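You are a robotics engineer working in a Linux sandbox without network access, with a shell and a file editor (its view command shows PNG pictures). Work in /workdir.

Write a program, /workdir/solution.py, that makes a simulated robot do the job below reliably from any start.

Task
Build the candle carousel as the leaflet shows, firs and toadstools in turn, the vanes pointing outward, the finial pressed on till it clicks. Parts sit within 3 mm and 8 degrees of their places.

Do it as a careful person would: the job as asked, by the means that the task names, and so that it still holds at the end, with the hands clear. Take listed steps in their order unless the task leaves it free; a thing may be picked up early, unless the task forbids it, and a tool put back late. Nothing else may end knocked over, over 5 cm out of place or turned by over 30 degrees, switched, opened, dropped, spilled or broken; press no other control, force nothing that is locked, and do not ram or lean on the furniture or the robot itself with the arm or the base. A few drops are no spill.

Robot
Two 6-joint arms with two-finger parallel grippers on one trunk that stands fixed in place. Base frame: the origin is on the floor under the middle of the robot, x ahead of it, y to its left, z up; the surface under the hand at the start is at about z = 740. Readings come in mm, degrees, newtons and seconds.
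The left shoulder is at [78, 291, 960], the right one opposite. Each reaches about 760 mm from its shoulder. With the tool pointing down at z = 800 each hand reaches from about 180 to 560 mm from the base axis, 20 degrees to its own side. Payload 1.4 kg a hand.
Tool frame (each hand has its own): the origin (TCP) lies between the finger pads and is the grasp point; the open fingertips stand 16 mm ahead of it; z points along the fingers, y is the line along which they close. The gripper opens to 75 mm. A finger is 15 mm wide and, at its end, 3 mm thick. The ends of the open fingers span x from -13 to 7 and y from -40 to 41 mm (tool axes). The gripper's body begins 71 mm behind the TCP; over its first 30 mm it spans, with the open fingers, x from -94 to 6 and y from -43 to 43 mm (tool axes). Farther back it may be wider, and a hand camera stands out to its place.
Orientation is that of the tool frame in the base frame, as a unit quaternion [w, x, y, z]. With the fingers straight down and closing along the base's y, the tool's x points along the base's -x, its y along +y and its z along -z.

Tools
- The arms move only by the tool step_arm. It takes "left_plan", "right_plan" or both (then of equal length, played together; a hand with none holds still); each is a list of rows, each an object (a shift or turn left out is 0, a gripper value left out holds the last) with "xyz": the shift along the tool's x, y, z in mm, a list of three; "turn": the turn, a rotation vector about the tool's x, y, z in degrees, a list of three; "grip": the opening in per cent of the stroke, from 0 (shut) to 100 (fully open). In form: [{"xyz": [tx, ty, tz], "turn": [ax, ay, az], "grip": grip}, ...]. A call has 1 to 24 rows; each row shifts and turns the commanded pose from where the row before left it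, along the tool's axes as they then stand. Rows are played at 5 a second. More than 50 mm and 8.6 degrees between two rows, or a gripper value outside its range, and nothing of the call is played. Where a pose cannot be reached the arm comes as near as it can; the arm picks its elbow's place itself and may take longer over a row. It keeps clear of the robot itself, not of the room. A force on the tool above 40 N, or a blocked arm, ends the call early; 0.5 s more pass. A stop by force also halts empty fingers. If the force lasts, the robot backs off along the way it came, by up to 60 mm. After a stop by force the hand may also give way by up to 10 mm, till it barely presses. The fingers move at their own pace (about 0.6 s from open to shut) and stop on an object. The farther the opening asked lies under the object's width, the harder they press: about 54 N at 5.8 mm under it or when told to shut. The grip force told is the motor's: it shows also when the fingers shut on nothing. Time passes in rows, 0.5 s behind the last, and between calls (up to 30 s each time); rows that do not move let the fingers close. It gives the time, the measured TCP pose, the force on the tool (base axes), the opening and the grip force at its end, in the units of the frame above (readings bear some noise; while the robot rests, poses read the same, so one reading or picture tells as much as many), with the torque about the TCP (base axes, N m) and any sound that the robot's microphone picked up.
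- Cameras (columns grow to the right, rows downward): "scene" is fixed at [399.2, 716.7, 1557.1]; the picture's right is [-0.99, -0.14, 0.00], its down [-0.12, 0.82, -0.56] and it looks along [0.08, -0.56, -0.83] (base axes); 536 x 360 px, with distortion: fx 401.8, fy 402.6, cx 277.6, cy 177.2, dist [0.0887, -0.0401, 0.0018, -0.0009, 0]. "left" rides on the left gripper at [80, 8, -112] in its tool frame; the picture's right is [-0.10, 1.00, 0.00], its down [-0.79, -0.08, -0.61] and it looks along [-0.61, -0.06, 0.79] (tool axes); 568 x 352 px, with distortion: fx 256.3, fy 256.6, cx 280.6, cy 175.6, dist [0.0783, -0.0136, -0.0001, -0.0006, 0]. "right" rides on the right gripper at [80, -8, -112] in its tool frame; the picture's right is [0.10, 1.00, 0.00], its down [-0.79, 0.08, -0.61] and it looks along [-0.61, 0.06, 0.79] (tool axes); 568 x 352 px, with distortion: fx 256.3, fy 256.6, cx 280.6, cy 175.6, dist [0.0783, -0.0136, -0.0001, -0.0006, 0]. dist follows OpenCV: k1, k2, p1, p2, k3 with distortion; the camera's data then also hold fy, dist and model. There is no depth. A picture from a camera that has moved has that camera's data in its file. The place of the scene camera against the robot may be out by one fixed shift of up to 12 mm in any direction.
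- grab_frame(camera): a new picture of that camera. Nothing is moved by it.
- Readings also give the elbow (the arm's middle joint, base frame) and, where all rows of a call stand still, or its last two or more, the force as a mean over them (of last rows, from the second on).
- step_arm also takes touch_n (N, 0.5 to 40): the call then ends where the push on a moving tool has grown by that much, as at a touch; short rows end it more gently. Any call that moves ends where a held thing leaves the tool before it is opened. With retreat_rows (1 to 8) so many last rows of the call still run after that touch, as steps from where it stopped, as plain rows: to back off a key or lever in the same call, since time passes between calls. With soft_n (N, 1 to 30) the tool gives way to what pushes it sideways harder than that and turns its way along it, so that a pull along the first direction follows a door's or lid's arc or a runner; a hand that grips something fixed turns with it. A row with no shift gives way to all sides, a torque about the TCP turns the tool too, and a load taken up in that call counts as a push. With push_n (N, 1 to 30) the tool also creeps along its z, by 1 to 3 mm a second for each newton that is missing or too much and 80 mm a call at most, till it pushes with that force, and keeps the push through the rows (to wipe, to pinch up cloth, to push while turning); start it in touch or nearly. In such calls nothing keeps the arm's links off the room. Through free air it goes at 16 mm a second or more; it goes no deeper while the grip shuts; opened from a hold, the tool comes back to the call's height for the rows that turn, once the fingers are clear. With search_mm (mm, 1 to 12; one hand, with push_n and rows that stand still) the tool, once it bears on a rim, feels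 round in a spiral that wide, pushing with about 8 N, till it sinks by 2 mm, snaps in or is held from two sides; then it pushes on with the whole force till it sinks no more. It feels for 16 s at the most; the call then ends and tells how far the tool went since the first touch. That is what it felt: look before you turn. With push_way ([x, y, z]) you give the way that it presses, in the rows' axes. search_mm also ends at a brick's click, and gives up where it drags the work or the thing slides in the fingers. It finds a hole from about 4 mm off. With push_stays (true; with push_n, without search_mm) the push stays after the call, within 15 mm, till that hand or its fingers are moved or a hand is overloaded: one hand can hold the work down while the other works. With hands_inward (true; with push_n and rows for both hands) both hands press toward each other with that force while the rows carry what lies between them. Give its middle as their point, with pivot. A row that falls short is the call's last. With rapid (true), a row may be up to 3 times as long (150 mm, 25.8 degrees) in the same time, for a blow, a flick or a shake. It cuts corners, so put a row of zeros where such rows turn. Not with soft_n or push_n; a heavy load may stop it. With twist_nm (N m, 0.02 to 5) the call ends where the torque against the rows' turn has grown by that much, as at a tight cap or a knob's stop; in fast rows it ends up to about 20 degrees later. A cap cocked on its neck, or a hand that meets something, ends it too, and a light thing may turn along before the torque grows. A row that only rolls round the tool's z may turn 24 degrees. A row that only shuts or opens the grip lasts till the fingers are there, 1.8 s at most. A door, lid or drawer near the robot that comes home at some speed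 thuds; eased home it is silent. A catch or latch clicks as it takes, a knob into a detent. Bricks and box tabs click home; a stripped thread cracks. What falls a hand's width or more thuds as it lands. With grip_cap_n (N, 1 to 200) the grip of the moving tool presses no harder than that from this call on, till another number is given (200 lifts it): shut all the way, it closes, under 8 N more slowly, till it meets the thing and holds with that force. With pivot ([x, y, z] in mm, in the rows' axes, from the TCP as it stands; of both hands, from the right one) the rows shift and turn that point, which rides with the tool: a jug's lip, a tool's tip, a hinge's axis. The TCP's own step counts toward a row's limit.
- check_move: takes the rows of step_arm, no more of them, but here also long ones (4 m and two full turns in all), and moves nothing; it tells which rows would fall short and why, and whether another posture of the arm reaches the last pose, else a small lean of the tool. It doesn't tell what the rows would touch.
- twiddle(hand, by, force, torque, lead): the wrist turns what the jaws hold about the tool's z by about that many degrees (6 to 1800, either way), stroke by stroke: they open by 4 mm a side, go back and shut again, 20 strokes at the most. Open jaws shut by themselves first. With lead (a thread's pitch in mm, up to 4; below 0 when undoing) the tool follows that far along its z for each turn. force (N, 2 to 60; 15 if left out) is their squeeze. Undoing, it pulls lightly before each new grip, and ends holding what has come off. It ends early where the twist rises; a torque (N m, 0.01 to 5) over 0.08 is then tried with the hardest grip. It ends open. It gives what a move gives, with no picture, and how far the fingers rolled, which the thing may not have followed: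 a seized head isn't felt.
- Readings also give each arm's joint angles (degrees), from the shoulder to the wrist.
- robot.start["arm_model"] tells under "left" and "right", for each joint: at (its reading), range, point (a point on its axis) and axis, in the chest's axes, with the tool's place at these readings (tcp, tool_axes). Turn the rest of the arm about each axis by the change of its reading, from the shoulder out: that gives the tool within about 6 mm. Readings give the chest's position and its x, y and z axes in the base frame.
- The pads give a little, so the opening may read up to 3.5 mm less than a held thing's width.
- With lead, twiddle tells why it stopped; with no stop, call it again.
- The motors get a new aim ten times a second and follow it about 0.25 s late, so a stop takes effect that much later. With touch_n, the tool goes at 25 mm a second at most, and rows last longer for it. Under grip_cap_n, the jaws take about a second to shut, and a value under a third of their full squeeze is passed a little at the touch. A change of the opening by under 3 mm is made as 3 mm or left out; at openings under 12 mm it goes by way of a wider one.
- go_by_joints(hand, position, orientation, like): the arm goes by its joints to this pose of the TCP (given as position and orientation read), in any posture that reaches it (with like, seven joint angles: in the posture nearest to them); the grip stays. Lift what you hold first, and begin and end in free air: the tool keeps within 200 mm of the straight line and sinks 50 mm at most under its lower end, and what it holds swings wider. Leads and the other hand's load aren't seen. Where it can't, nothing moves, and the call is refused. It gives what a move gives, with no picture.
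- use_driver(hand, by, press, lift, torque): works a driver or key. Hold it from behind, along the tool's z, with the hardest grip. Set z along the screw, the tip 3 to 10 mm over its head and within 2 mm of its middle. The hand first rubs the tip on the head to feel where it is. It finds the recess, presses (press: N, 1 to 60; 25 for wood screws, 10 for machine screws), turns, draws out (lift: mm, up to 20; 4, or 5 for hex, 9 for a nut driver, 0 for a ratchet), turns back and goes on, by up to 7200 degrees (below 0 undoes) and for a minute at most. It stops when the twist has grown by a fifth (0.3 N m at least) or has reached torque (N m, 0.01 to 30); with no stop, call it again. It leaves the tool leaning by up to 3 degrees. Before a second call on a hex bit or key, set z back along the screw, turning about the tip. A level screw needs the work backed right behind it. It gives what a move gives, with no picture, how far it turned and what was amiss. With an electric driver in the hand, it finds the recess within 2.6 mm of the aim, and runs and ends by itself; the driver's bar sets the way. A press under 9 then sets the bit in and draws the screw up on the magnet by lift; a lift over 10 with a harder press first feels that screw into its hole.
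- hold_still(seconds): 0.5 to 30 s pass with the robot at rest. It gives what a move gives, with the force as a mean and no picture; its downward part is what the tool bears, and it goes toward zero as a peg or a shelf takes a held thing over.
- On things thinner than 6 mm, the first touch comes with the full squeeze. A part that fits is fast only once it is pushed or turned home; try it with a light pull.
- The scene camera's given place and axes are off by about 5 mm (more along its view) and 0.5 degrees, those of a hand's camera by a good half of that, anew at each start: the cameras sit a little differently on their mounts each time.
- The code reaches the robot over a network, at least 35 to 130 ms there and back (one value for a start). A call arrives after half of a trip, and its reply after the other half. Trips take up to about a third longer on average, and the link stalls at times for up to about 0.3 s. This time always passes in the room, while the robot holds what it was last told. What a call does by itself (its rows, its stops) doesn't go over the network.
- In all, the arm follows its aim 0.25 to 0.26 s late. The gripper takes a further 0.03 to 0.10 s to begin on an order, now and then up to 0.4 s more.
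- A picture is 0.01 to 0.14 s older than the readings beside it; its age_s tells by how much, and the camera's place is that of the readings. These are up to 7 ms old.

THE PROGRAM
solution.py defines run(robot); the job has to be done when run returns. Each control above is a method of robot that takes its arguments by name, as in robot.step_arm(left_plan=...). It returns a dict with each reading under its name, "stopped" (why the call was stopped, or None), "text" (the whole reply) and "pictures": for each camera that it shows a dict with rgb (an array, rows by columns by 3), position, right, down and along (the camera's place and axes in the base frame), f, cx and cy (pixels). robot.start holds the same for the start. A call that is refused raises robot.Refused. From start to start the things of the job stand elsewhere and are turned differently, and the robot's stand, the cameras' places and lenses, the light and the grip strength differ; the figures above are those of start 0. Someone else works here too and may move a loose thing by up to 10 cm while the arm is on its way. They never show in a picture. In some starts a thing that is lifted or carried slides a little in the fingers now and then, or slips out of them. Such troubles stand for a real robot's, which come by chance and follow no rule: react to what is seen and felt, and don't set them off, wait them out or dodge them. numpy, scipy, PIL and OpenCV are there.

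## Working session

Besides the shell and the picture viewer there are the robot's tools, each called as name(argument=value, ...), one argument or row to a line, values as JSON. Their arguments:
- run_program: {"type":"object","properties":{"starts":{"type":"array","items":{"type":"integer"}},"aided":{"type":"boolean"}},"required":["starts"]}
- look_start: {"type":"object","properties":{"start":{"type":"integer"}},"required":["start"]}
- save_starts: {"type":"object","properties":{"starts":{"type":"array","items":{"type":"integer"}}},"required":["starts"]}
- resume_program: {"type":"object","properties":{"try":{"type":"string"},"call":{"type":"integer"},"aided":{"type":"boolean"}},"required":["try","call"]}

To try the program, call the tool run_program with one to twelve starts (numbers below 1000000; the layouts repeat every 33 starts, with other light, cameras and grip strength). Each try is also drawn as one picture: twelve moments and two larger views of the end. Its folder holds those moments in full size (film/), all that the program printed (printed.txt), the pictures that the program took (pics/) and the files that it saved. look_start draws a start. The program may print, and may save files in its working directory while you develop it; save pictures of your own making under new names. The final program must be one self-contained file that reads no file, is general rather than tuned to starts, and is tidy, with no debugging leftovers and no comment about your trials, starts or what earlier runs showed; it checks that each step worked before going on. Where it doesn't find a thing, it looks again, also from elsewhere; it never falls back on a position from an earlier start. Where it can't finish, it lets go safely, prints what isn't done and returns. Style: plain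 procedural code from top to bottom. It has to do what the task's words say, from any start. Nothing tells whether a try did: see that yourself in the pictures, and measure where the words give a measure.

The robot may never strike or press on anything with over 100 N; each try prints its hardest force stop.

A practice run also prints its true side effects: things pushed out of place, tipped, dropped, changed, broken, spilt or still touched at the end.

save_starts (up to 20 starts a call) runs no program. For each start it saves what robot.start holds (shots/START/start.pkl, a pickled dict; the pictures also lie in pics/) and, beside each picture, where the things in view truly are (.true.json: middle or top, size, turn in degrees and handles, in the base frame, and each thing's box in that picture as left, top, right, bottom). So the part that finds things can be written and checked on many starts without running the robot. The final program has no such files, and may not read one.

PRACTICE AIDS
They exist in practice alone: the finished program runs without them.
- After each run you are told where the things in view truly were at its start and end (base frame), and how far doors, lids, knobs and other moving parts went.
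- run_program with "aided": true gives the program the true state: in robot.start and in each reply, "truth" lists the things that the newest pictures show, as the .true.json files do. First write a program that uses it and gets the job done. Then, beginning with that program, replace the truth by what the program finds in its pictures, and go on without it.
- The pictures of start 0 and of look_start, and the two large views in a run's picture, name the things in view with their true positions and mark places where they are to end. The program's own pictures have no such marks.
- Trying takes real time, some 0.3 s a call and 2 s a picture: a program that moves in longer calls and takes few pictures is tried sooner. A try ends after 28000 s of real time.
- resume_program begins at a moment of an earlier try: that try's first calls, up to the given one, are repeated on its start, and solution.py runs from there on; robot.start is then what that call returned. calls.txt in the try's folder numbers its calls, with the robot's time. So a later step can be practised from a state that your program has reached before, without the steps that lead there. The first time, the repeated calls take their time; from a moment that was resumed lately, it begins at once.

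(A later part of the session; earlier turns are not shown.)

```bash
cd /workdir; cat src/f_look.py src/h_plan.py
```

```text
# ---------------------------------------------------------------- looking

def ramp(value, low, high):
    return np.clip((value - low) / (high - low), 0, 1)


def colour_maps(view):
    """How much each pixel looks like each material, from 0 to 255. The mat's colour serves as the neutral grey."""
    r, g, b = cv2.split(np.log(view.image + 4) - np.float32(np.median(view.hand.greys, 0)))
    red = ramp(r - 2 * g + b, 0.08, 0.3) * ramp(r - g, 0.15, 0.35)
    green, gold = ramp(2 * g - r - b, 0.12, 0.35) * (1 - ramp(r - g, 0.05, 0.22)), ramp(g - b, 0.4, 0.75)
    warm, plain, anything = ramp(r - b, 0.08, 0.25), (1 - red) * (1 - green), np.ones_like(r)
    pale = plain * (1 - ramp(r - b, 0.22, 0.38))
    maps = (warm * plain * (1 - ramp(g - b, 0.5, 0.9)), plain * (1 - warm), red, green,
            plain * (1 - ramp(g - b, 0.1, 0.3)), gold, anything, anything, pale, pale * ramp(g - np.median(g[g > 3.5]), 0, 0.2))
    return np.uint8(255 * np.array(maps))


def mat_colours(job, view):
    """A list with the logarithm of the mat's colour in a view; it is empty where too little of the mat shows."""
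    points = block(np.arange(-200, 110, 14), np.arange(-390, 391, 14), 0)
    seen = apply(inv(world(view.camera)), points)
    uv = project(view, seen)
    good = in_picture(view, uv) & (seen[:, 2] > 50)
    good[good] = in_sight(eye(view), points[good], [*view.blockers, job.kit])
    if good.sum() < 100:
        return []
    logs = np.log(sample(view.image, uv[good][None])[0] + 4)
    return [np.median(logs - logs.mean(1, keepdims=True), 0)]


def take_picture(job, hand):
    picture = job.robot.grab_frame(camera=hand.name)['pictures'][hand.name]
    tool, second = hand.tool, other(job, hand)
    return Bag(hand=hand, tool=tool, camera=node(hand.mount, tool), rgb=picture['rgb'], likeness=None, ridges=None,
               image=cv2.GaussianBlur(picture['rgb'].astype(np.float32), (0, 0), 0.6),
               size=np.array(picture['rgb'].shape[1::-1]), focal=np.array([picture['f'], picture.get('fy', picture['f'])]),
               centre=np.array([picture['cx'], picture['cy']]), distortion=np.array(picture.get('dist', np.zeros(5))),
               blockers=[*gripper_nodes(hand, tool, 1.2), *gripper_nodes(second, second.tool, 3.5), job.stand])


def fit_mount(hand, views):
    """Finds where the camera sits on the gripper from the outlines of the fingers."""
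    tool = node(np.eye(4))
    camera = node(hand.mount, tool)
    pairs = []
    for view in views:
        fingers = [node(finger.T, tool, finger.shape) for finger in view.blockers[:2]]
        pairs += [(Bag(**{**vars(view), 'camera': camera, 'blockers': fingers, 'likeness': None}), f) for f in fingers]
    fit(pairs, [loose(camera, spread(3, 0.15))], [], (8, 5, 3, 2, 1.5))
    hand.mount = camera.T


def mat_pattern(cell):
    """The kit as seen from above: 1 for wood, -1 for the mat and 0 where either may be."""
    x, y = np.meshgrid(np.arange(-330, 331, cell), np.arange(-330, 331, cell))
    pattern = np.where((x > MAT_X[0]) & (x < MAT_X[1]) & (abs(y) < 260), -1, 0)
    wood = cKDTree(KIT.skin[KIT.skin[:, 2] > 3, :2]).query(np.dstack([x, y]), distance_upper_bound=cell)[0] < cell
    return np.where(wood, 2, pattern).astype(np.float32)


def mask_of(view, bodies, width=7):
    mask = np.zeros(view.rgb.shape[:2], np.uint8)
    for body in bodies:
        to_camera = inv(world(view.camera)) @ world(body)
        for solid in body.shape.solids:
            points = apply(to_camera, solid)
            if (points[:, 2] > 5).all():
                cv2.fillConvexPoly(mask, cv2.convexHull(project(view, points).round().astype(np.int32)), 1)
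    return cv2.dilate(mask, np.ones((width, width), np.uint8)) > 0


def search_kit(hand, view, cell=6):
    """Finds the kit anywhere in a view, and sets the arm's origin and the view's tool pose by it."""
    red, _, blue = np.moveaxis(view.image, 2, 0)
    warmth = (red - blue) / (red + blue + 20)
    usable = ~mask_of(view, view.blockers[:3]) & (red + blue > 50)
    level = cv2.threshold(np.uint8(np.clip(warmth[usable], -0.2, 0.25) * 500 + 110), 0, 1, cv2.THRESH_OTSU)[0]
    woody = np.clip((warmth * 500 + 110 - level) / 25, -1, 1).astype(np.float32) * usable
    pattern = mat_pattern(cell)
    half = len(pattern) // 2
    xs, ys = np.arange(-100, 1150, cell), np.arange(-700, 800, cell)
    ground = np.dstack([*np.meshgrid(xs, ys), np.full((len(ys), len(xs)), 760)])
    best = (-np.inf,)
    for tilt in np.transpose(grid((-4, 0, 4), (-4, 0, 4))):
        tool = nudged(hand.foot @ links(hand.q)[-1], np.r_[0, 0, 0, tilt, 0])
        points = apply(inv(tool @ hand.mount), ground)
        uv = project(view, points)
        plan = sample(woody, uv) * (in_picture(view, uv) & (points[..., 2] > 50))
        for yaw in range(-39, 40, 3):
            turned = cv2.warpAffine(pattern, cv2.getRotationMatrix2D((half, half), -yaw, 1), pattern.shape)
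            _, score, _, (i, j) = cv2.minMaxLoc(cv2.matchTemplate(plan.astype(np.float32), turned, cv2.TM_CCORR))
            best = max(best, (score, tool, at(xs[i + half], ys[j + half], 749) @ spin(yaw)), key=lambda b: b[0])
    hand.origin, view.tool.T = inv(best[2]) @ hand.foot, inv(best[2]) @ best[1]


def place_stand(job):
    """Places the robot's stand by where the hands truly are when they read a pose in front of it."""
    known = [hand for hand in job.hands if hand.sightings]
    read = np.array([at(300, 250 * hand.side, 880) @ pointing(0, 10) for hand in known])
    true = np.array([tool_pose(hand, solve_joints(inv(hand.foot) @ pose)) for hand, pose in zip(known, read)])
    ahead = np.cross(true[0, :3, 3] - true[1, :3, 3], UP) if len(known) == 2 else known[0].origin[:3, 0]
    heading = spin(np.degrees(np.arctan2(ahead[1], ahead[0])))
    job.stand.T = frame(true[:, :3, 3].mean(0)) @ heading @ frame(-read[:, :3, 3].mean(0))


def scene(job):
    return [job.kit, *job.parts]


def look(job, hand):
    """Takes a picture and finds from the kit in it where the camera truly was."""
    view = take_picture(job, hand)
    if hand.sightings:
        slopes = error_slopes(hand, hand.q[None])[1][0]
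        doubt = slopes @ hand.doubt @ slopes.T + 2 * UNEXPLAINED
    else:
        fit_mount(hand, [view])
        view.camera.T = hand.mount
        search_kit(hand, view)
        doubt = spread(20, 3)
    view.likeness = colour_maps(view)
    prior, fits = view.tool.T, []
    for widening in (1, 6):
        view.tool.T = prior
        unknown = loose(view.tool, widening * doubt)
        widths = [w for w in (18, 12, 8, 5, 3) if w < 7.5 * np.sqrt(widening * np.trace(doubt[3:, 3:]))] + [2, 1.2]
        marks = [part for part in job.parts if part.steady or widening > 1 and all(part is not h.held for h in job.hands)]
        lines, weight = fit([(view, body) for body in (job.kit, *marks)], [unknown], scene(job), widths)
        match, count = agreement(lines)
        fits.append(Bag(match=match * (count > 80), count=count, T=view.tool.T, weight=weight, news=weight - unknown.weight))
        if match > 0.58 and count > 300:
            break
    best = max(fits, key=lambda fit: (fit.match - 0.3) * np.sqrt(fit.count))
    view.found = best.match > 0.45
    view.tool.T, view.doubt = (best.T, np.linalg.inv(best.weight)) if view.found else (prior, 3 * doubt)
    DEBUG('look', hand.name, [(round(f.match, 2), f.count) for f in fits], offset(prior, view.tool.T), quiet=view.found)  #DEV
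    if view.found:
        learn_errors(hand, best.T, best.news)
        place_stand(job)
    if view.found and len(hand.greys) < 12:
        hand.greys += mat_colours(job, view)
    return view


def pointing(heading, pitch, roll=0):
    """The tool's orientation: straight down, pitched forward, and headed so far to the left."""
    return spin(heading) @ spin(180 - np.asarray(pitch, float), Y) @ spin(roll)


def view_poses(hand, target, distances):
    """Reachable joints from which the camera sees a target above its own fingers, and the ways it then looks."""
    heading, pitch, distance, across = grid(range(-180, 180, 12), range(-10, 71, 8), distances, (-0.4, 0, 0.4))
    tools = pointing(heading, pitch)
    ways = (tools[:, :3, :3] @ unit(np.c_[np.full(len(across), -0.33), across, np.ones(len(across))])[..., None])[..., 0]
    tools[:, :3, 3] = target - distance[:, None] * ways - apply(tools, hand.mount[:3, 3])
    q = joints_for(hand, tools)
    good = joint_room(q) > 2
    good[good] = own_room(q[good]) > 15
    return Bag(q=q[good], ways=ways[good], distance=distance[good], across=abs(across[good]), tools=tools[good])


def go_and_look(job, hand, poses, cost, points, ignore=(), partner=(0,)):
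    """Looks from the cheapest of the poses that is free, can be reached and has the points in sight."""
    around = surroundings(job, hand, partner=partner)
    second = other(job, hand)
    bodies = [job.kit, job.stand, *[p for p in job.parts if not any(p is i for i in ignore)],
              *gripper_nodes(second, second.tool, 3)]
    tries = 0
    for k in np.argsort(cost)[:400]:
        if in_sight(apply(poses.tools[k], hand.mount[:3, 3]), points, bodies).mean() < 0.7:
            continue
        if room(around, *body_points(hand, poses.q[k][None], hand.gap, load_points(hand)), enough=15)[0] < 14:
            continue
        corners = route(job, hand, poses.q[k], around)
        if corners is not None and follow(job, hand, corners):
            return look(job, hand)
        tries += 1
        if tries > 5:
            break
    return None


def find_kit(job, hand):
    """Looks over the table from up high until the kit is found."""
    for heading, pitch in ((-25, 20), (-10, 30), (-40, 25), (-25, 8)):
        pose = at(320, 190 * hand.side, 1000) @ pointing(heading * hand.side, pitch)
        follow(job, hand, [solve_joints(inv(hand.foot) @ pose)])
        view = look(job, hand)
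        if view.found:
            return [view]
    raise Setback(f'the {hand.name} camera does not find the kit')


def look_at(job, hand, target, swing, distances):
    """A slanting view of a place on the table, from so many degrees round from the hand's shoulder, or None."""
    poses = view_poses(hand, target, distances)
    wanted = apply(spin(swing * hand.side), unit((target - hand.origin[:3, 3]) * (1, 1, 0))) * 0.6 - 0.8 * UP
    cost = angle(poses.ways, wanted) + 0.15 * poses.distance + 30 * poses.across + 99 * (poses.tools[:, 2, 3] < 200)
    return go_and_look(job, hand, poses, cost, target + ring(30, 6, 35))


SURVEY = np.array([(-20, 100, -10), (90, 120, 20), (90, 350, -15), (-40, 370, 25), (-150, 240, 45), (-200, 380, 70),
                   (-170, 120, 10), (-170, 350, -30), (0, 420, -50), (-60, 230, -45), (-200, 200, -80), (-225, 20, 20)])


def survey(job, hand, scatter):
    """Views that cover this hand's half of the table from several sides."""
    views = [look_at(job, hand, np.array([x, y * hand.side, 0]), swing, (330, 370, 410))
             for x, y, swing in SURVEY + scatter * RANDOM.normal(size=SURVEY.shape)]
    rest(job, hand)
    return [view for view in views if view is not None and view.found]


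def new_job(robot):
    job = Bag(robot=robot, kit=node(np.eye(4), shape=KIT), parts=[], last_seen=None, surveys=0, clicked=False,
              stand=node(at(-480, -70, -749), shape=STAND, doubt=6),
              leaflet=leaflet_on(block(170, (-380, 380), TABLE_Z), X),
              hands=[new_hand(robot.start, 'left', 1), new_hand(robot.start, 'right', -1)])
    record(job, robot.start)
    return job


# ---------------------------------------------------------------- ways to hold the parts
# A set of grasps has the tool's poses on the part (T), the part's width between the fingers, and a cost for each.

OPENING, RELEASE, BACK_OFF = 14.0, 9.0, 45.0
ROUND = spin(np.arange(0, 360, 10))
SYMMETRY = dict({kind: ROUND for kind in SHAPES}, beam=np.array([np.eye(4), spin(180), FLIPPED_BEAM, FLIPPED_BEAM @ spin(180)]),
                vane=spin([0]))


def suits(kind, grasp, width):
    """Whether the open gripper gets to a grasp from outside the part, and closes without meeting another bit of it."""
    points = apply(inv(grasp), SHAPES[kind].skin[::2])
    folded = np.c_[points[:, 0], abs(points[:, 1]) - width / 2, points[:, 2]]
    inside = (abs(points[:, 0]) < 15) & (folded[:, 1] < OPENING / 2) & (points[:, 2] < 18 - BACK_OFF)
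    return (not inside.any() and gap_to(FINGERS[1], folded) > -1.1 and gap_to(PALM, points) > 6
            and all(gap_to(FINGERS[1], folded + (0, -OPENING / 2, back)) > 2 for back in (10, 20, 35)))


def grasp_set(rows):
    return Bag(**dict(zip(('T', 'width', 'cost'), map(np.array, zip(*rows)))))


def grasps_at(kind, spots):
    """The grasps that close along the y axis of the spots, from all round that axis and at several depths."""
    return grasp_set([(T, width, cost + 0.5 * abs(depth - depths[0])) for spot, width, cost, depths in spots
                      for pitch, depth in zip(*grid(range(-180, 180, 10), depths))
                      for T in [spot @ pointing(0, pitch) @ at(0, 0, -depth)] if suits(kind, T, width)])


def both_ways(spot, *rest):
    return [(spot, *rest), (spot @ spin(180), *rest)]


SPOTS = dict(
    turntable=[(at(0, 0, 68), 13.8, 0, (2,)), (at(0, 0, 125), 5.7, 6, (2,))],
    fir=[(at(0, 0, 19), 24.4, 0, (6, 10)), (at(0, 0, 30.5), 20.4, 8, (7,)), (at(0, 0, 10.5), 11.6, 4, (8, 11))],
    toadstool=[(at(0, 0, 29), 24.8, 0, (2, 8)), (at(0, 0, 16), 14, 0, (6, 10))],
    pillar=[(at(0, 0, 62), 15.1, 0, (2, 8)), (at(0, 0, 102), 15.9, 5, (3, 8))],
    candle=[(at(0, 0, 45), 13.8, 0, (2, 8)), (at(0, 0, 12), 13.8, 8, (2, 8))],
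    beam=[(at(x, 0, 4.5), 18, abs(x) / 12, (10.5, 8)) for x in (-45, -25, 25, 45)]
    + [(at(x, 0, 4.5) @ spin(90, X), 9, 6, (5,)) for x in (-40, 40)],
    hub=[(at(0, 0, 33), 12, 0, (7, 10)), (at(-26, 0, 18) @ spin(90, X), 12, 8, (5,)),
         (at(-26, 0, 18) @ spin(-90, X), 12, 8, (5,))],
    vane=both_ways(at(0, 0, 22.5), 11.6, 2, (10,)) + both_ways(BLADE @ at(62, 0), 36, 8, (8, 11))
    + both_ways(BLADE @ at(30, 0) @ spin(90, X), 2, 5, (8, 12)) + both_ways(BLADE @ at(58, 0) @ spin(90, X), 2, 7, (8, 13, 18))
    + [(at(0, 0, 6) @ spin(a), 5.9, 12, (10,)) for a in (0, 90, 180, 270)],
    finial=[(at(0, 0, BALL), 24, 0, (6, 9))])
PINCHES = {kind: [(*spot[:3], spot[3][0]) for spot in spots] for kind, spots in SPOTS.items()}
PINCHES['vane'] += (both_ways(at(0, 0, 14.5) @ spin(90, X), 25, 6, 7) + both_ways(at(0, 0, 20), 11.6, 2, 8)
                    + both_ways(BLADE @ at(26, 0), 23, 6, 8) + both_ways(BLADE @ at(44, 0), 30, 6, 8)
                    + both_ways(BLADE @ at(44, 0) @ spin(90, X), 2, 5, 12))
GRASPS = {kind: grasps_at(kind, spots) for kind, spots in SPOTS.items()}
AXLES = dict(turntable=GRASPS['turntable'], hub=grasps_at('hub', [(at(0, 0, 35), 11.2, 0, (9,)), (at(0, 0, 44), 5.2, 3, (10,))]))


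def hold_of(hand):
    return grasp_set([(inv(hand.held.T), hand.width, 0)])


# ---------------------------------------------------------------- choosing how to take, to pass and to set a part

SWAP_COST, TOO_DEAR = 22, 58
PUSHES = dict({kind: (3, 6, 9) for kind in SHAPES}, finial=(6, 12, 16, 20, 24, 28, 32, 20, 32))


def strain(hand, q):
    """A cost for joints that are near their limits, near the robot's body or where something went wrong before."""
    cost = 0.4 * np.maximum(0, 14 - joint_room(q)) + 0.02 * abs(q[..., 4]) + 0.02 * abs(q[..., 5])
    cost += 0.5 * np.maximum(0, -28 - q[..., 1]) + 0.8 * np.maximum(0, -48 - q[..., 2])
    return cost + sum(15 * np.exp(-(norm(q - bad) / 20) ** 2) for bad in hand.shunned)


def tightness(spare):
    return np.where(spare > 0, 12 / (1 + np.maximum(spare, 0)) - 1, np.inf)


def pose_costs(hand, tools, gaps, around, lift, slack=0, load=None, push=0):
    """Costs of tool poses that the open hand enters along its fingers, pushes down at and leaves upward.

    There is a row of poses for each gap. The cost is infinite where a pose won't do or its row has better ones.
    """
    costs, spare = np.full(tools.shape[:2], np.inf), np.full(tools.shape[:2], 10.0)
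    q = np.zeros(tools.shape[:2] + (4, 6))
    near = joint_room(joints_for(hand, tools)) > -2 * slack
    T = tools[near]
    q[near] = joints_for(hand, np.stack([T, T @ at(0, 0, -15), at(0, 0, lift) @ T, T @ at(0, 0, -BACK_OFF)], 1))
    near[near] = joint_room(q[near]).min(1) > -2 * slack
    near[near] = joint_room(q[near, 0] + strain_for(q[near, 0], push)) > -2 * slack - 2
    costs[near] = strain(hand, q[near]).max(1) + np.where(own_room(q[near]).min(1) > 0, 0, np.inf)
    for stations, stride, keep in (((0,), 12, 60), ((0, 2, 3), 5, 12), ((0,), 1, 4), ((1, 2, 3), 2, 2)):
        total = costs + tightness(spare)
        np.put_along_axis(costs, np.argsort(total, 1)[:, keep:], np.inf, 1)
        rows, columns = np.nonzero(np.isfinite(costs + total))
        for station, first in zip(*grid(stations, range(0, len(rows), 150))):
            some = rows[first:first + 150], columns[first:first + 150]
            points = body_points(hand, q[(*some, station)], gaps[some[0]], load, stride)
            spare[some] = np.minimum(spare[some], room(around, *points) + slack)
    return costs + tightness(spare)


def best_poses(hand, poses, grasps, opening, around, lift, slack=0, push=0):
    """For each grasp the cost and the index of the best one of a part's poses."""
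    costs = pose_costs(hand, poses @ grasps.T[:, None], grasps.width + opening, around, lift, slack, push=push)
    return costs.min(1), costs.argmin(1)


def seat_poses(kind, seats):
    return np.concatenate([world(seat) @ SYMMETRY[kind] for seat in seats])


def takes_from(kind, T, width):
    """How the other hand may take a part that is held so: costs, and poses on the part, for each grasp and spin."""
    grasps = GRASPS[kind]
    takes = SYMMETRY[kind][::1 + len(SYMMETRY[kind]) * len(grasps.T) // 3000] @ grasps.T[:, None]
    fingers = [FINGERS[side].skin + (0, side * gap / 2, -back) for side in (-1, 1) for gap, back in
               ((width, 0), (width + RELEASE, 0), (width + RELEASE, 20))]
    giver = cKDTree(np.concatenate([*fingers, thinned(PALM.skin, 1.3)]), balanced_tree=False)
    spare = np.where(angle((inv(T) @ takes)[..., :3, 2], UP) > 50, 10.0, 0)
    for opening, back, stride in ((OPENING, 0, 12), (0, 0, 3), (OPENING, 0, 3), (OPENING, 20, 6)):
        some = np.nonzero(spare > 0)
        points, needs = gripper_points(grasps.width[some[0]] + opening, stride)
        points = apply(inv(T) @ takes[some] @ at(0, 0, -back), points)
        spare[some] = np.minimum(spare[some], (giver.query(points, distance_upper_bound=40)[0] - 2 * needs + 1.5).min(1, initial=10))
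    return tightness(spare) + grasps.cost[:, None], takes


def has_leeway(hand, tools):
    """Whether the arm has some degrees to spare at tool poses, and where it backs off from them."""
    able = joint_room(joints_for(hand, tools)) > 5
    able[able] = joint_room(joints_for(hand, tools[able] @ at(0, 0, -BACK_OFF))) > 5
    return able


def meeting_tools(job, hand):
    """Many poses of a tool in the free air between the two arms, all well within its reach."""
    places = apply(job.stand.T, RANDOM.uniform((300, -110, 930), (470, 110, 1100), (80000, 3)))
    tools = frame(places, Rotation.random(len(places), random_state=RANDOM).as_matrix())
    return tools[has_leeway(hand, tools)]


def meeting(job, kind, giver, T, width, take, take_width, arounds):
    """The cost and the giver's tool pose of the best place to pass a part from one grasp to another."""
    taker = other(job, giver)
    tools = np.array([giver.meetings, giver.meetings @ inv(T) @ take])
    tools = tools[:, has_leeway(taker, tools[1])]
    if tools.shape[1] < 4:
        return np.inf, None
    q = [joints_for(hand, poses) for hand, poses in zip((giver, taker), tools)]
    best = np.argsort(strain(giver, q[0]) + strain(taker, q[1]))[:16]
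    load = apply(inv(T), SHAPES[kind].corners)
    costs = sum(pose_costs(hand, poses[best, None], np.full(len(best), gap + OPENING), arounds[hand], 0, -2, load)[:, 0]
                for hand, poses, gap, load in zip((giver, taker), tools, (width, take_width), (load, None)))
    a, b = (body_points(hand, joints[best], 0, None, 12) for hand, joints in zip((giver, taker), q))
    apart = norm(a[0][:, :, None] - b[0][:, None]) - a[1][:, None] - b[1]
    costs[np.minimum(apart[:, -10:].min((1, 2)), apart[:, :, -10:].min((1, 2))) < 10] = np.inf
    return costs.min() / 2, tools[0, best[costs.argmin()]]


def best_swap(job, kind, giver, T, width, endings, arounds, limit, twice):
    """The best change of hands after which a part can be set, at once or with a second change, or None."""
    taker, widths = other(job, giver), GRASPS[kind].width
    costs, takes = takes_from(kind, T, width)
    best, tries = Bag(cost=limit), 0
    totals = SWAP_COST + costs + (SWAP_COST + endings[giver].min() if twice else endings[taker][:, None])
    order = np.argsort((totals + twice * RANDOM.uniform(0, 10, costs.shape)).ravel())
    for k, j in zip(*np.unravel_index(order, costs.shape)):
        if not totals[k, j] < best.cost - 1 or tries > (5 if twice else 12):
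            break
        cost, tool = meeting(job, kind, giver, T, width, takes[k, j], widths[k], arounds)
        tries += 0.04 if tool is None else 0.4 if cost == np.inf else 1
        cost += SWAP_COST + costs[k, j] + (0 if twice else endings[taker][k])
        if twice and cost < best.cost:
            back = best_swap(job, kind, taker, takes[k, j], widths[k], endings, arounds, best.cost - cost, False)
            cost += back.cost if back else np.inf
        if cost < best.cost:
            best = Bag(cost=cost, tool=tool, T=takes[k, j], width=widths[k])
    return best if best.cost < limit else None


def endings_for(job, kind, seats, arounds):
    """For each hand and grasp, what it costs to set a part on the best of the seats."""
    return {hand: GRASPS[kind].cost + best_poses(hand, seat_poses(kind, seats), GRASPS[kind], RELEASE, arounds[hand],
                                                 seats[0].depth + 10, 0, max(PUSHES[kind]))[0] for hand in job.hands}


def exact_picks(hand, part, around, slack):
    grasps, spins = GRASPS[part.kind], SYMMETRY[part.kind]
    costs, best = best_poses(hand, world(part) @ spins, grasps, OPENING, around, 35, slack)
    return [Bag(part=part, hand=hand, T=spins[best[k]] @ grasps.T[k], width=grasps.width[k], number=k,
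                effort=costs[k] + grasps.cost[k] / 2) for k in np.nonzero(np.isfinite(costs))[0]]


def skewed_picks(hand, part, around, slack, count=80000):
    """Picks that close somewhat askew on a part. The fingers hold it so, or turn it straight as they shut."""
    rows = RANDOM.integers(len(PINCHES[part.kind]), size=count)
    places, widths, costs, depths = (np.array(column)[rows] for column in zip(*PINCHES[part.kind]))
    skews, shallow = RANDOM.normal(size=(count, 3)) * (17, 0, 17), RANDOM.uniform(-3, 4, count)
    T = (RANDOM.choice(SYMMETRY[part.kind], count) @ places @ turn(skews) @ pointing(0, RANDOM.uniform(-180, 180, count))
         @ frame(np.outer(np.minimum(depths + shallow, np.maximum(depths, 11.5)), -UP)))
    some = np.nonzero((norm(skews) < 42) & (T[:, :3, 2] @ world(part)[2, :3] < -0.5))[0]
    some = some[joint_room(joints_for(hand, world(part) @ T[some])) > -slack][:2000]
    x, y, z = np.moveaxis(apply(inv(T[some]), part.shape.skin[::1 + len(part.shape.skin) // 1500]), -1, 0)
    within = (z < 15) & (x < 9.5) & (x > 0.94 * z - 19)
    low, high = np.where(within, y, 99).min(1), np.where(within, y, -99).max(1)
    T, spans, excess = T[some] @ frame(np.outer(low + high, Y / 2)), high - low, high - low - widths[some]
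    costs = (costs + 0.35 * norm(skews) + shallow)[some] + np.where((spans > 0) & (excess < 16), 0.3 * abs(excess), np.inf)
    costs += pose_costs(hand, world(part) @ T[:, None], spans + OPENING, around, 35, slack)[:, 0]
    return [Bag(part=part, hand=hand, T=T[k], width=spans[k], number=None, effort=costs[k] + 8)
            for k in np.argsort(costs)[:40] if costs[k] < np.inf and suits(part.kind, T[k], spans[k])]


def add_onward_costs(job, picks, endings, arounds):
    """Notes what it costs to set the part after each pick: at once or, for the easiest picks, by changing hands."""
    least = min(costs.min() for costs in endings.values())
    for pick in picks:
        pick.onward = np.inf if pick.number is None else endings[pick.hand][pick.number]
    for twice, count in ((False, 12), (True, 6)):
        for pick in sorted(picks, key=lambda pick: pick.effort + RANDOM.uniform(0, 4))[:count]:
            limit = min(3 * TOO_DEAR, *[p.effort + p.onward for p in picks]) - pick.effort
            if limit > (1 + twice) * SWAP_COST + least + 8:
                swap = best_swap(job, pick.part.kind, pick.hand, pick.T, pick.width, endings, arounds, limit, twice)
                pick.onward = swap.cost if swap else pick.onward


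def pick_cost(pick):
    return pick.effort + min(pick.onward, 3 * TOO_DEAR)


def plan_pick(job, parts, seats):
    """The part, the hand and the grasp with which one of the seats is filled most easily, or None."""
    arounds = {hand: surroundings(job, hand, partner=()) for hand in job.hands}
    endings, picks = endings_for(job, parts[0].kind, seats, arounds), []
    for picker, slack in ((exact_picks, 0), (skewed_picks, 0), (exact_picks, 2), (skewed_picks, 2), (skewed_picks, 3)):
        if not picks or not slack and min(map(pick_cost, picks)) > TOO_DEAR:
            more = [pick for part in parts for hand in job.hands
                    for pick in picker(hand, part, surroundings(job, hand, [part], partner=()), slack)]
            add_onward_costs(job, more, endings, arounds)
            picks += more
    return min(picks, key=pick_cost, default=None)


def plan_seating(job, hand, seats):
    """The cost, the seat and the part's pose on it for the best way to set what a hand holds."""
    kind, around = hand.held.kind, surroundings(job, hand, partner=())
    poses = seat_poses(kind, seats)
    cost, k = best_poses(hand, poses, hold_of(hand), RELEASE, around, seats[0].depth + 10, 1.2, max(PUSHES[kind]))
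    return Bag(cost=cost[0], seat=seats[k[0] * len(seats) // len(poses)], T=poses[k[0]])


def plan_swap(job, hand, seats, limit):
    kind, hold = hand.held.kind, hold_of(hand)
    arounds = {h: surroundings(job, h, [hand.held], partner=()) for h in job.hands}
    endings = endings_for(job, kind, seats, arounds)
    return (best_swap(job, kind, hand, hold.T[0], hand.width, endings, arounds, limit, False)
            or best_swap(job, kind, hand, hold.T[0], hand.width, endings, arounds, limit, True))
```

```bash
cd /workdir; cat src/i_track.py src/k_run.py
```

```text
# ---------------------------------------------------------------- following the parts with the cameras
# Each kind has seats on the kit or on a carrier. The depth is how far a part goes down from its first touch.

def seats_on(carrier, poses, depth):
    return Bag(carrier=carrier, poses=poses, depth=depth)


FIGURE_SEATS = seats_on('turntable', frame(ring(33, 4, 26.3)), 7.5)
SEATS = dict(turntable=seats_on(None, [at(0, 0, 7.8)], 21.8), fir=FIGURE_SEATS, toadstool=FIGURE_SEATS,
             pillar=seats_on(None, [T @ at(0, 0, 4.7) for T in PILLAR_HOLES], 13),
             candle=seats_on(None, frame(CUPS + BASE_TOP * UP), 12),
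             beam=seats_on(None, [at(0, 0, 112.4) @ spin(90)], 45.4),
             hub=seats_on(None, [at(0, 0, 137.8)], 20),
             vane=seats_on('hub', spin(np.arange(0, 360, 60)) @ at(28, 0, 10.6), 11.4),
             finial=seats_on('hub', [at(0, 0, 39.8)], 8.2))
GUIDES = dict(fir=['turntable'], toadstool=['turntable'], beam=['turntable', 'pillar'], hub=['turntable'],
              vane=['hub'], finial=['hub'])
WHEELS = dict(turntable=90, hub=60)
SEEN = 0.42
EMPTY, SQUEEZE = 0.45, 1.2


def seated(job, *kinds):
    return [part for part in job.parts if part.kind in kinds and part.seat is not None]


def lying(job, *kinds):
    return [part for part in job.parts if part.kind in kinds and part.seat is None and part.parent is None]


def free_seats(job, kind):
    """The empty seats for a kind. Firs and toadstools take theirs in turn."""
    row = SEATS[kind]
    taken = {part.seat.number: part.kind for part in seated(job, *SEATS) if SEATS[part.kind] is row}
    carrier = seated(job, row.carrier)[0] if row.carrier else None
    return [node(T, carrier, depth=row.depth, number=k) for k, T in enumerate(row.poses) if k not in taken
            and (row is not FIGURE_SEATS or all((j - k) % 2 == (name != kind) for j, name in taken.items()))]


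def swaying(part):
    """Lets a fit move a seated part as far as it has play on its seat."""
    if part.kind in WHEELS:
        return loose(part, spread(1, (2, 2, 8)))
    unknown = loose(part, spread(0.5, (2, 2, 4)), SEATS[part.kind].depth * UP * (part.kind != 'beam'))
    unknown.prior = part.seat.T
    return unknown


def with_riders(job, parts):
    return [*parts, *[rider for part in parts for rider in riders(job, part)]]


def fit_together(job, views, parts, unknowns=(), widths=(4, 2, 1.2)):
    """Fits the cameras, the seated parts and the parts that the unknowns free to the views. Returns the contours."""
    bodies = [*parts, *[unknown.node for unknown in unknowns]]
    lines = fit([(view, body) for view in views for body in bodies],
                [*[loose(view.tool, view.doubt) for view in views], *map(swaying, parts), *unknowns], scene(job), widths)[0]
    for view in views:
        if view.tool is view.hand.tool:
            view.hand.fix = inv(modelled_pose(view.hand, view.hand.q, view.hand.errors)) @ view.tool.T
    return lines


def spin_match(job, views, wheel, degrees):
    """How well a wheel's holes, and the parts on it, match the views when it is turned about so far. Also its pose."""
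    bodies = [body for body in with_riders(job, [wheel]) if body.kind != 'finial']
    poses, wheel.T = [body.T for body in bodies], wheel.T @ spin(degrees)
    free = [loose(wheel, spread(0.5, (1, 1, 3))), *map(swaying, bodies[1:])] if bodies[1:] else []
    lines = fit([(view, body) for view in views for body in bodies], free, scene(job), (3, 2) if free else (2,))[0]
    matches = [np.concatenate([[]] + [line.match[(line.left == DARK) | (body is not wheel)]
                                      for line in lines if line.body is body]) for body in bodies]
    result = np.mean([(match.sum() + 3) / (len(match) + 10) for match in matches]), wheel.T
    for body, pose in zip(bodies, poses):
        body.T = pose
    return result


def find_spin(job, views, wheel):
    """Turns the turntable or the hub until its holes, and the parts on it, lie on those in the views."""
    carried = [rider for rider in riders(job, wheel) if rider.kind != 'finial']
    turns = np.arange(-WHEELS[wheel.kind] / 2, WHEELS[wheel.kind] / 2, 3)
    results = [spin_match(job, views, wheel, 0)]
    if carried and results[0][0] > 0.5:
        turns = []
    elif carried:
        for view in views:
            view.covered = mask_of(view, view.blockers + [hand.held for hand in job.hands if hand.held])
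        turns = np.arange(-180, 180, 1.5)
        scores = sum(rate(views, part.shape, wheel.T @ spin(turns) @ part.T, 60) for part in carried)
        peaks = scores == np.max([np.roll(scores, k) for k in range(-8, 9)], 0)
        turns = turns[peaks][np.argsort(-scores[peaks])[:4]]
    results += [spin_match(job, views, wheel, degrees) for degrees in turns]
    turns = np.r_[0, turns]
    best = np.argmax([match for match, _ in results] - 0.05 * ramp(abs(turns), 0, 20))
    DEBUG('spin', wheel.kind, turns[best], str(np.sort([r[0] for r in results])[-4:].round(2)), round(results[0][0], 2), quiet=not best and results[0][0] > .5)  #DEV
    if results[best][0] > 0.33:
        wheel.T = results[best][1]


def follow_wheels(job, views, parts):
    for wheel in parts:
        if wheel.kind in WHEELS:
            find_spin(job, views, wheel)


def find_seated(job, views):
    """Finds the parts that were given up for lost but sit on a seat."""
    for kind, row in SEATS.items():
        for seat in free_seats(job, kind) if row.carrier is None or seated(job, row.carrier) else []:
            part = new_part(kind, world(seat))
            near = views_of(job, views, apply(part.T, MARKS[kind].point), 6) if missing(job, kind) else []
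            if len(near) > 1 and refine(job, part, near, spread(1, 2), (3, 1.5)) > SURE:
                part.T, part.parent, part.seat = inv(world(seat) @ inv(seat.T)) @ part.T, seat.parent, seat
                if is_home(part):
                    job.parts.append(part)
                    follow_wheels(job, near[:3], [part])


def in_hand(part, shift, degrees):
    return loose(part, spread(shift, degrees), apply(inv(part.T), (0, 0, 0)))


def straightened(part):
    """The poses that a held part would have if the fingers had turned it straight."""
    spots = part.T @ np.array([pinch[0] for pinch in PINCHES[part.kind]])
    spots = spots[angle(spots[:, :3, 1], Y) < 55]
    turns = at(0, 0, 8) @ tilt(spots[:, :3, 1], Y) @ at(0, 0, -8)
    return frame(-Y * (turns @ spots)[:, :3, 3]) @ turns @ part.T


def find_held(job, hand, views):
    """Looks for a held part round where it should be, as it may have slid. Returns how well it then matches."""
    part, poses = hand.held, [hand.held.T]
    for view in views:
        view.covered = mask_of(view, view.blockers)
    for guesses, spreads in (([part.T], (7, 1, 7, 6, 14, 6)), (straightened(part), (5, 0.5, 5, 2, 14, 2))):
        if len(guesses) and (part.kind == 'vane' or len(poses) == 1):
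            steps = RANDOM.normal(size=(5000, 6)) * spreads * np.repeat([1, part.kind != 'finial'], 3)
            trials = world(hand.tool) @ frame(steps[:, :3]) @ turn(steps[:, 3:]) @ RANDOM.choice(guesses, len(steps))
            poses += [inv(world(hand.tool)) @ pose for pose in narrowed(views, part.kind, trials, 4, False)]
    results = []
    for part.T in poses:
        lines = fit([(view, part) for view in views], [in_hand(part, 3, 5)], scene(job), (4, 2, 1.2))[0]
        results.append((agreement(lines)[0], part.T))
    match, part.T = results[np.argmax([match - 0.06 * bool(k) for k, (match, _) in enumerate(results)])]
    DEBUG('find_held', [round(r[0], 2) for r in results], offset(poses[0], part.T, apply(inv(poses[0]), (0, 0, 0))))  #DEV
    return match


def check_hold(job, hand, views, guides=(), doubt=(1.5, 3)):
    """Fits the held part, and the seated ones that it goes on, to the views. Gives it up if it isn't there."""
    part, before = hand.held, hand.held.T
    lines = fit_together(job, views, with_riders(job, guides), [in_hand(part, *doubt)])
    match, count = agreement(lines, part)
    DEBUG('hold', part.kind, [round(agreement([l for l in lines if l.view is v], part)[0], 2) for v in views], count, hand.gap, offset(before, part.T, apply(inv(before), (0, 0, 0))), quiet=doubt[0] < 1 and match > .6)  #DEV
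    worst = min([line.match.mean() for line in lines if line.body is part and len(line.match) > 20], default=1)
    if hand.gap > EMPTY and (worst < 0.45 or abs(hand.gap + SQUEEZE - hand.width) > 2):
        part.T = before
        match, hand.width = find_held(job, hand, views), hand.gap + SQUEEZE
    if hand.gap < EMPTY:
        PICTURE('lost', views, apply(world(hand.tool), (0, 0, 0)), [part])  #DEV
        forget(job, part)
        raise Setback(f'the {part.kind} is not in the {hand.name} hand')
    return match if count > 20 else 1


def both_views(job):
    return [look(job, hand) for hand in job.hands]


def watch(job, hand, target, points, descent):
    """Brings a hand's camera to where it sees a target across the other camera's line of sight.

    It looks along the holder's line of closing if it can, and leaves the holder room to come down.
    """
    holder = other(job, hand)
    poses, tool = view_poses(hand, target, (190, 230, 280, 340)), tool_pose(holder)
    cost = (60 * abs(poses.ways @ unit(target - apply(tool, holder.mount[:3, 3]))) - 15 * abs(poses.ways @ tool[:3, 1])
            + 0.2 * poses.distance + 20 * poses.across + 0.5 * abs(angle(poses.ways, -UP) - 60))
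    return go_and_look(job, hand, poses, cost + strain(hand, poses.q), points, [holder.held], (0, descent / 2, descent))


def notice_moves(job, view):
    """Forgets the loose parts that aren't where a view should plainly show them."""
    for part in lying(job, *SHAPES):
        if norm(apply(part.T, part.shape.middle) - eye(view)) < 380:
            trial = new_part(part.kind, part.T)
            others = [body for body in scene(job) if body is not part]
            match, count = agreement(fit([(view, trial)], [loose(trial, spread(1.5, 2))], [*others, trial], (3, 1.5))[0])
            if count > 30 and match < 0.45:  #DEV
                DEBUG('weak', part.kind, round(match, 2), count)  #DEV
            if count > 30 and match < 0.25:
                PICTURE('moved', [view], apply(part.T, part.shape.middle), [part])  #DEV
                forget(job, part)


def see_hole(view, finial):
    """Turns the finial's pose to its hole, if a view shows that: a dark spot in an evenly lit flat."""
    centre, ways = apply(world(finial), BALL * UP), unit(RANDOM.normal(size=(12000, 3)))
    ways = ways[angle(ways, eye(view) - centre) < 55]
    poses = frame(centre) @ tilt(-world(finial)[:3, 2], ways) @ frame(R=world(finial)[:3, :3]) @ at(0, 0, -BALL)
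    red = sample(view.image, pixels(view, apply(poses, np.r_[ring(1.3, 6), ring(4.8, 12)])))[..., 0] + 8
    flat = np.sort(red[:, 6:])
    scores = in_sight(eye(view), poses[:, :3, 3], view.blockers[:3]) * flat[:, 1] ** 2 / flat[:, -2] / red[:, :6].max(1)
    DEBUG('hole', scores.max().round(2), angle(ways[scores.argmax()], -world(finial)[:3, 2]).round(), angle(ways[scores.argmax()], eye(view) - centre).round())  #DEV
    if scores.max() > 1.45:
        set_world(finial, poses[scores.argmax()])
        finial.hole_seen = True


def find_hole(job, hand):
    """Shows the finial to the other camera from several sides until its hole is seen."""
    finial, viewer = hand.held, other(job, hand)
    sides = [-finial.T[:3, 2], *unit([(0, 0, 1), (1, 0, 0.3), (-1, 0, 0.3), (0, 1, 0.8), (0, -1, 0.8)])]
    toward = unit((-0.2, viewer.side, 0.5))
    for k, side in enumerate(sides):
        views = [look(job, hand)]
        see_hole(views[0], finial)
        if not finial.hole_seen and not (k and angle(side, sides[0]) < 30):
            q = joints_for(hand, hand.meetings)
            rest(job, viewer)
            travel(job, hand, q[np.argmin(angle(hand.meetings[:, :3, :3] @ side, toward) + 2 * strain(hand, q))])
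            centre, way = apply(world(finial), BALL * UP), world(hand.tool)[:3, :3] @ side
            poses = view_poses(viewer, centre, (170, 200, 240))
            cost = angle(poses.ways, -way) + 0.2 * poses.distance + 20 * poses.across
            view = go_and_look(job, viewer, poses, cost, centre + ring(4, 4) + 12 * way, [finial])
            if view is not None:
                views = [look(job, hand), view]
                meet_views(job, hand, views)
                see_hole(view, finial)
                PICTURE('hole', views, centre, [finial], 20)  #DEV
        if finial.hole_seen:
            fit_together(job, views, [], [loose(finial, spread(0.5, 5), BALL * UP)], (2, 1.2))
            return


def meet_views(job, hand, views):
    """Fits a held part to views in the free air, where each arm's place is less well known to the other."""
    for view in views:
        view.doubt = view.doubt + spread(2.5, 0.3) * (view.hand is not hand)
    fit_together(job, views, [], [in_hand(hand.held, 1, 2)], (12, 8, 5))
    check_hold(job, hand, views)


# ---------------------------------------------------------------- the job

STEPS = [('turntable',), ('fir', 'toadstool'), ('pillar',), ('candle',), ('beam',), ('hub',), ('vane',), ('finial',)]
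PATIENCE = 9


def still_due(job, kinds):
    return [kind for kind in kinds if len(seated(job, kind)) < COUNTS[kind]]


def turn_toward_robot(job, seats):
    """Turns a wheel so that one of its seats comes nearer to the robot. Returns whether there was need to."""
    degrees = min([(340 - np.degrees(np.arctan2(*world(seat)[1::-1, 3]))) % 360 - 180 for seat in seats], key=abs)
    if abs(degrees) > 15:
        turn_wheel(job, seats[0].parent, np.clip(degrees, -60, 60))
    return abs(degrees) > 15


def fetch(job, kinds):
    """Takes the part that is the easiest to set, or first turns its wheel if its seats are hard to get at.

    Vanes that lie close to the carousel go first, before the fan hangs over them.
    """
    close = [vane for vane in lying(job, 'vane') if 'vane' in kinds and norm(apply(vane.T, vane.shape.middle)) < 205]
    pick = close and plan_pick(job, close, free_seats(job, 'vane'))
    if not pick or pick.onward == np.inf:
        picks = [plan_pick(job, lying(job, kind), free_seats(job, kind)) for kind in kinds if lying(job, kind)]
        pick = min(filter(None, picks), key=pick_cost, default=None)
    if pick is None:
        forget(job, RANDOM.choice(lying(job, *kinds)))
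        raise Setback(f'there is no way to take a {kinds[0]}')
    DEBUG('fetch', pick.part.kind, pick.hand.name, round(pick.effort), np.round(pick.onward), pick.number, describe(pick), apply(pick.part.T, pick.part.shape.middle).round(), round(angle(pick.part.T[:3, 2], UP)))  #DEV
    on_wheel = pick.part.kind in ('fir', 'toadstool', 'vane')
    if not (on_wheel and pick.onward > TOO_DEAR and turn_toward_robot(job, free_seats(job, pick.part.kind))):
        take(job, pick)


def deliver(job, hand):
    """Sets the held part, or first passes it to the other hand, or lays it down to take it anew."""
    part = hand.held
    if check_hold(job, hand, [look(job, hand)]) < 0.33:
        lay_down(job, hand)
        raise Setback(f'it is not to be seen how the {part.kind} sits in the hand')
    if part.kind == 'finial' and not part.hole_seen:
        find_hole(job, hand)
        if not part.hole_seen:
            lay_down(job, hand)
            raise Setback('the hole of the finial is hidden')
    seats = free_seats(job, part.kind)
    seating = plan_seating(job, hand, seats)
    swap = plan_swap(job, hand, seats, min(seating.cost, 3 * TOO_DEAR)) if seating.cost > SWAP_COST + 10 else None
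    DEBUG('deliver', part.kind, hand.name, round(seating.cost, 1), swap and (round(swap.cost), describe(swap)))  #DEV
    if swap:
        hand_over(job, hand, swap)
    elif seating.cost < np.inf:
        set_on(job, hand, seating)
        if part.kind in WHEELS:
            rest(job, other(job, hand))
            inspect_wheel(job, hand, part)
    else:
        lay_down(job, hand)
        raise Setback(f'the {part.kind} cannot be set from this grasp')


def advance(job, kinds):
    """Does the next thing toward setting the parts of the kinds."""
    holders = [hand for hand in job.hands if hand.held]
    if holders:
        deliver(job, holders[0])
    elif not lying(job, *kinds) or (job.last_seen is not None and any(missing(job, kind) for kind in COUNTS)):
        thorough = job.last_seen is None
        search(job)
        for hand in job.hands:
            hand.meetings = meeting_tools(job, hand)
        if thorough and not lying(job, *kinds):
            raise Setback(f'no {kinds[0]} is to be seen')
    else:
        fetch(job, kinds)


def build(job):
    """Works through the leaflet's steps until all are done, or until one has failed too often."""
    setbacks = dict.fromkeys(STEPS, 0)
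    for _ in range(150):
        step = next((step for step in STEPS if still_due(job, step)), None)
        if step is None or setbacks[step] > PATIENCE:
            return
        CHECKPOINT(job)  #DEV
        try:
            advance(job, still_due(job, step))
        except (Setback, job.robot.Refused) as trouble:
            print('Setback:', trouble)
            DEBUG('SETBACK', trouble)  #DEV
            setbacks[step] += 1
            for hand in job.hands:
                if norm(hand.aim - REST * (hand.side, 1, 1, 1, 1, 1)) > 1:
                    hand.shunned.append(hand.q)


def finish(job):
    """Lets go of what is held, takes the hands clear and tells what is left undone."""
    for hand in job.hands:
        try:
            if hand.held:
                lay_down(job, hand)
            rest(job, hand)
        except (Setback, job.robot.Refused) as trouble:
            print('Setback:', trouble)
    undone = {kind: COUNTS[kind] - len(seated(job, kind)) for kind in still_due(job, COUNTS)}
    if undone:
        print(f'Not done: these parts are not in their places: {undone}')
    else:
        print('The carousel is built.' if job.clicked else 'Not done: the finial is on, but was not heard to click.')


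def run(robot):
    job = new_job(robot)
    for hand in job.hands:
        follow(job, hand, [REST * (hand.side, 1, 1, 1, 1, 1)])
    build(job)
    finish(job)


DEBUG = FOUND = PICTURE = CHECKPOINT = odd = describe = lambda *a, **k: None  #DEV
```

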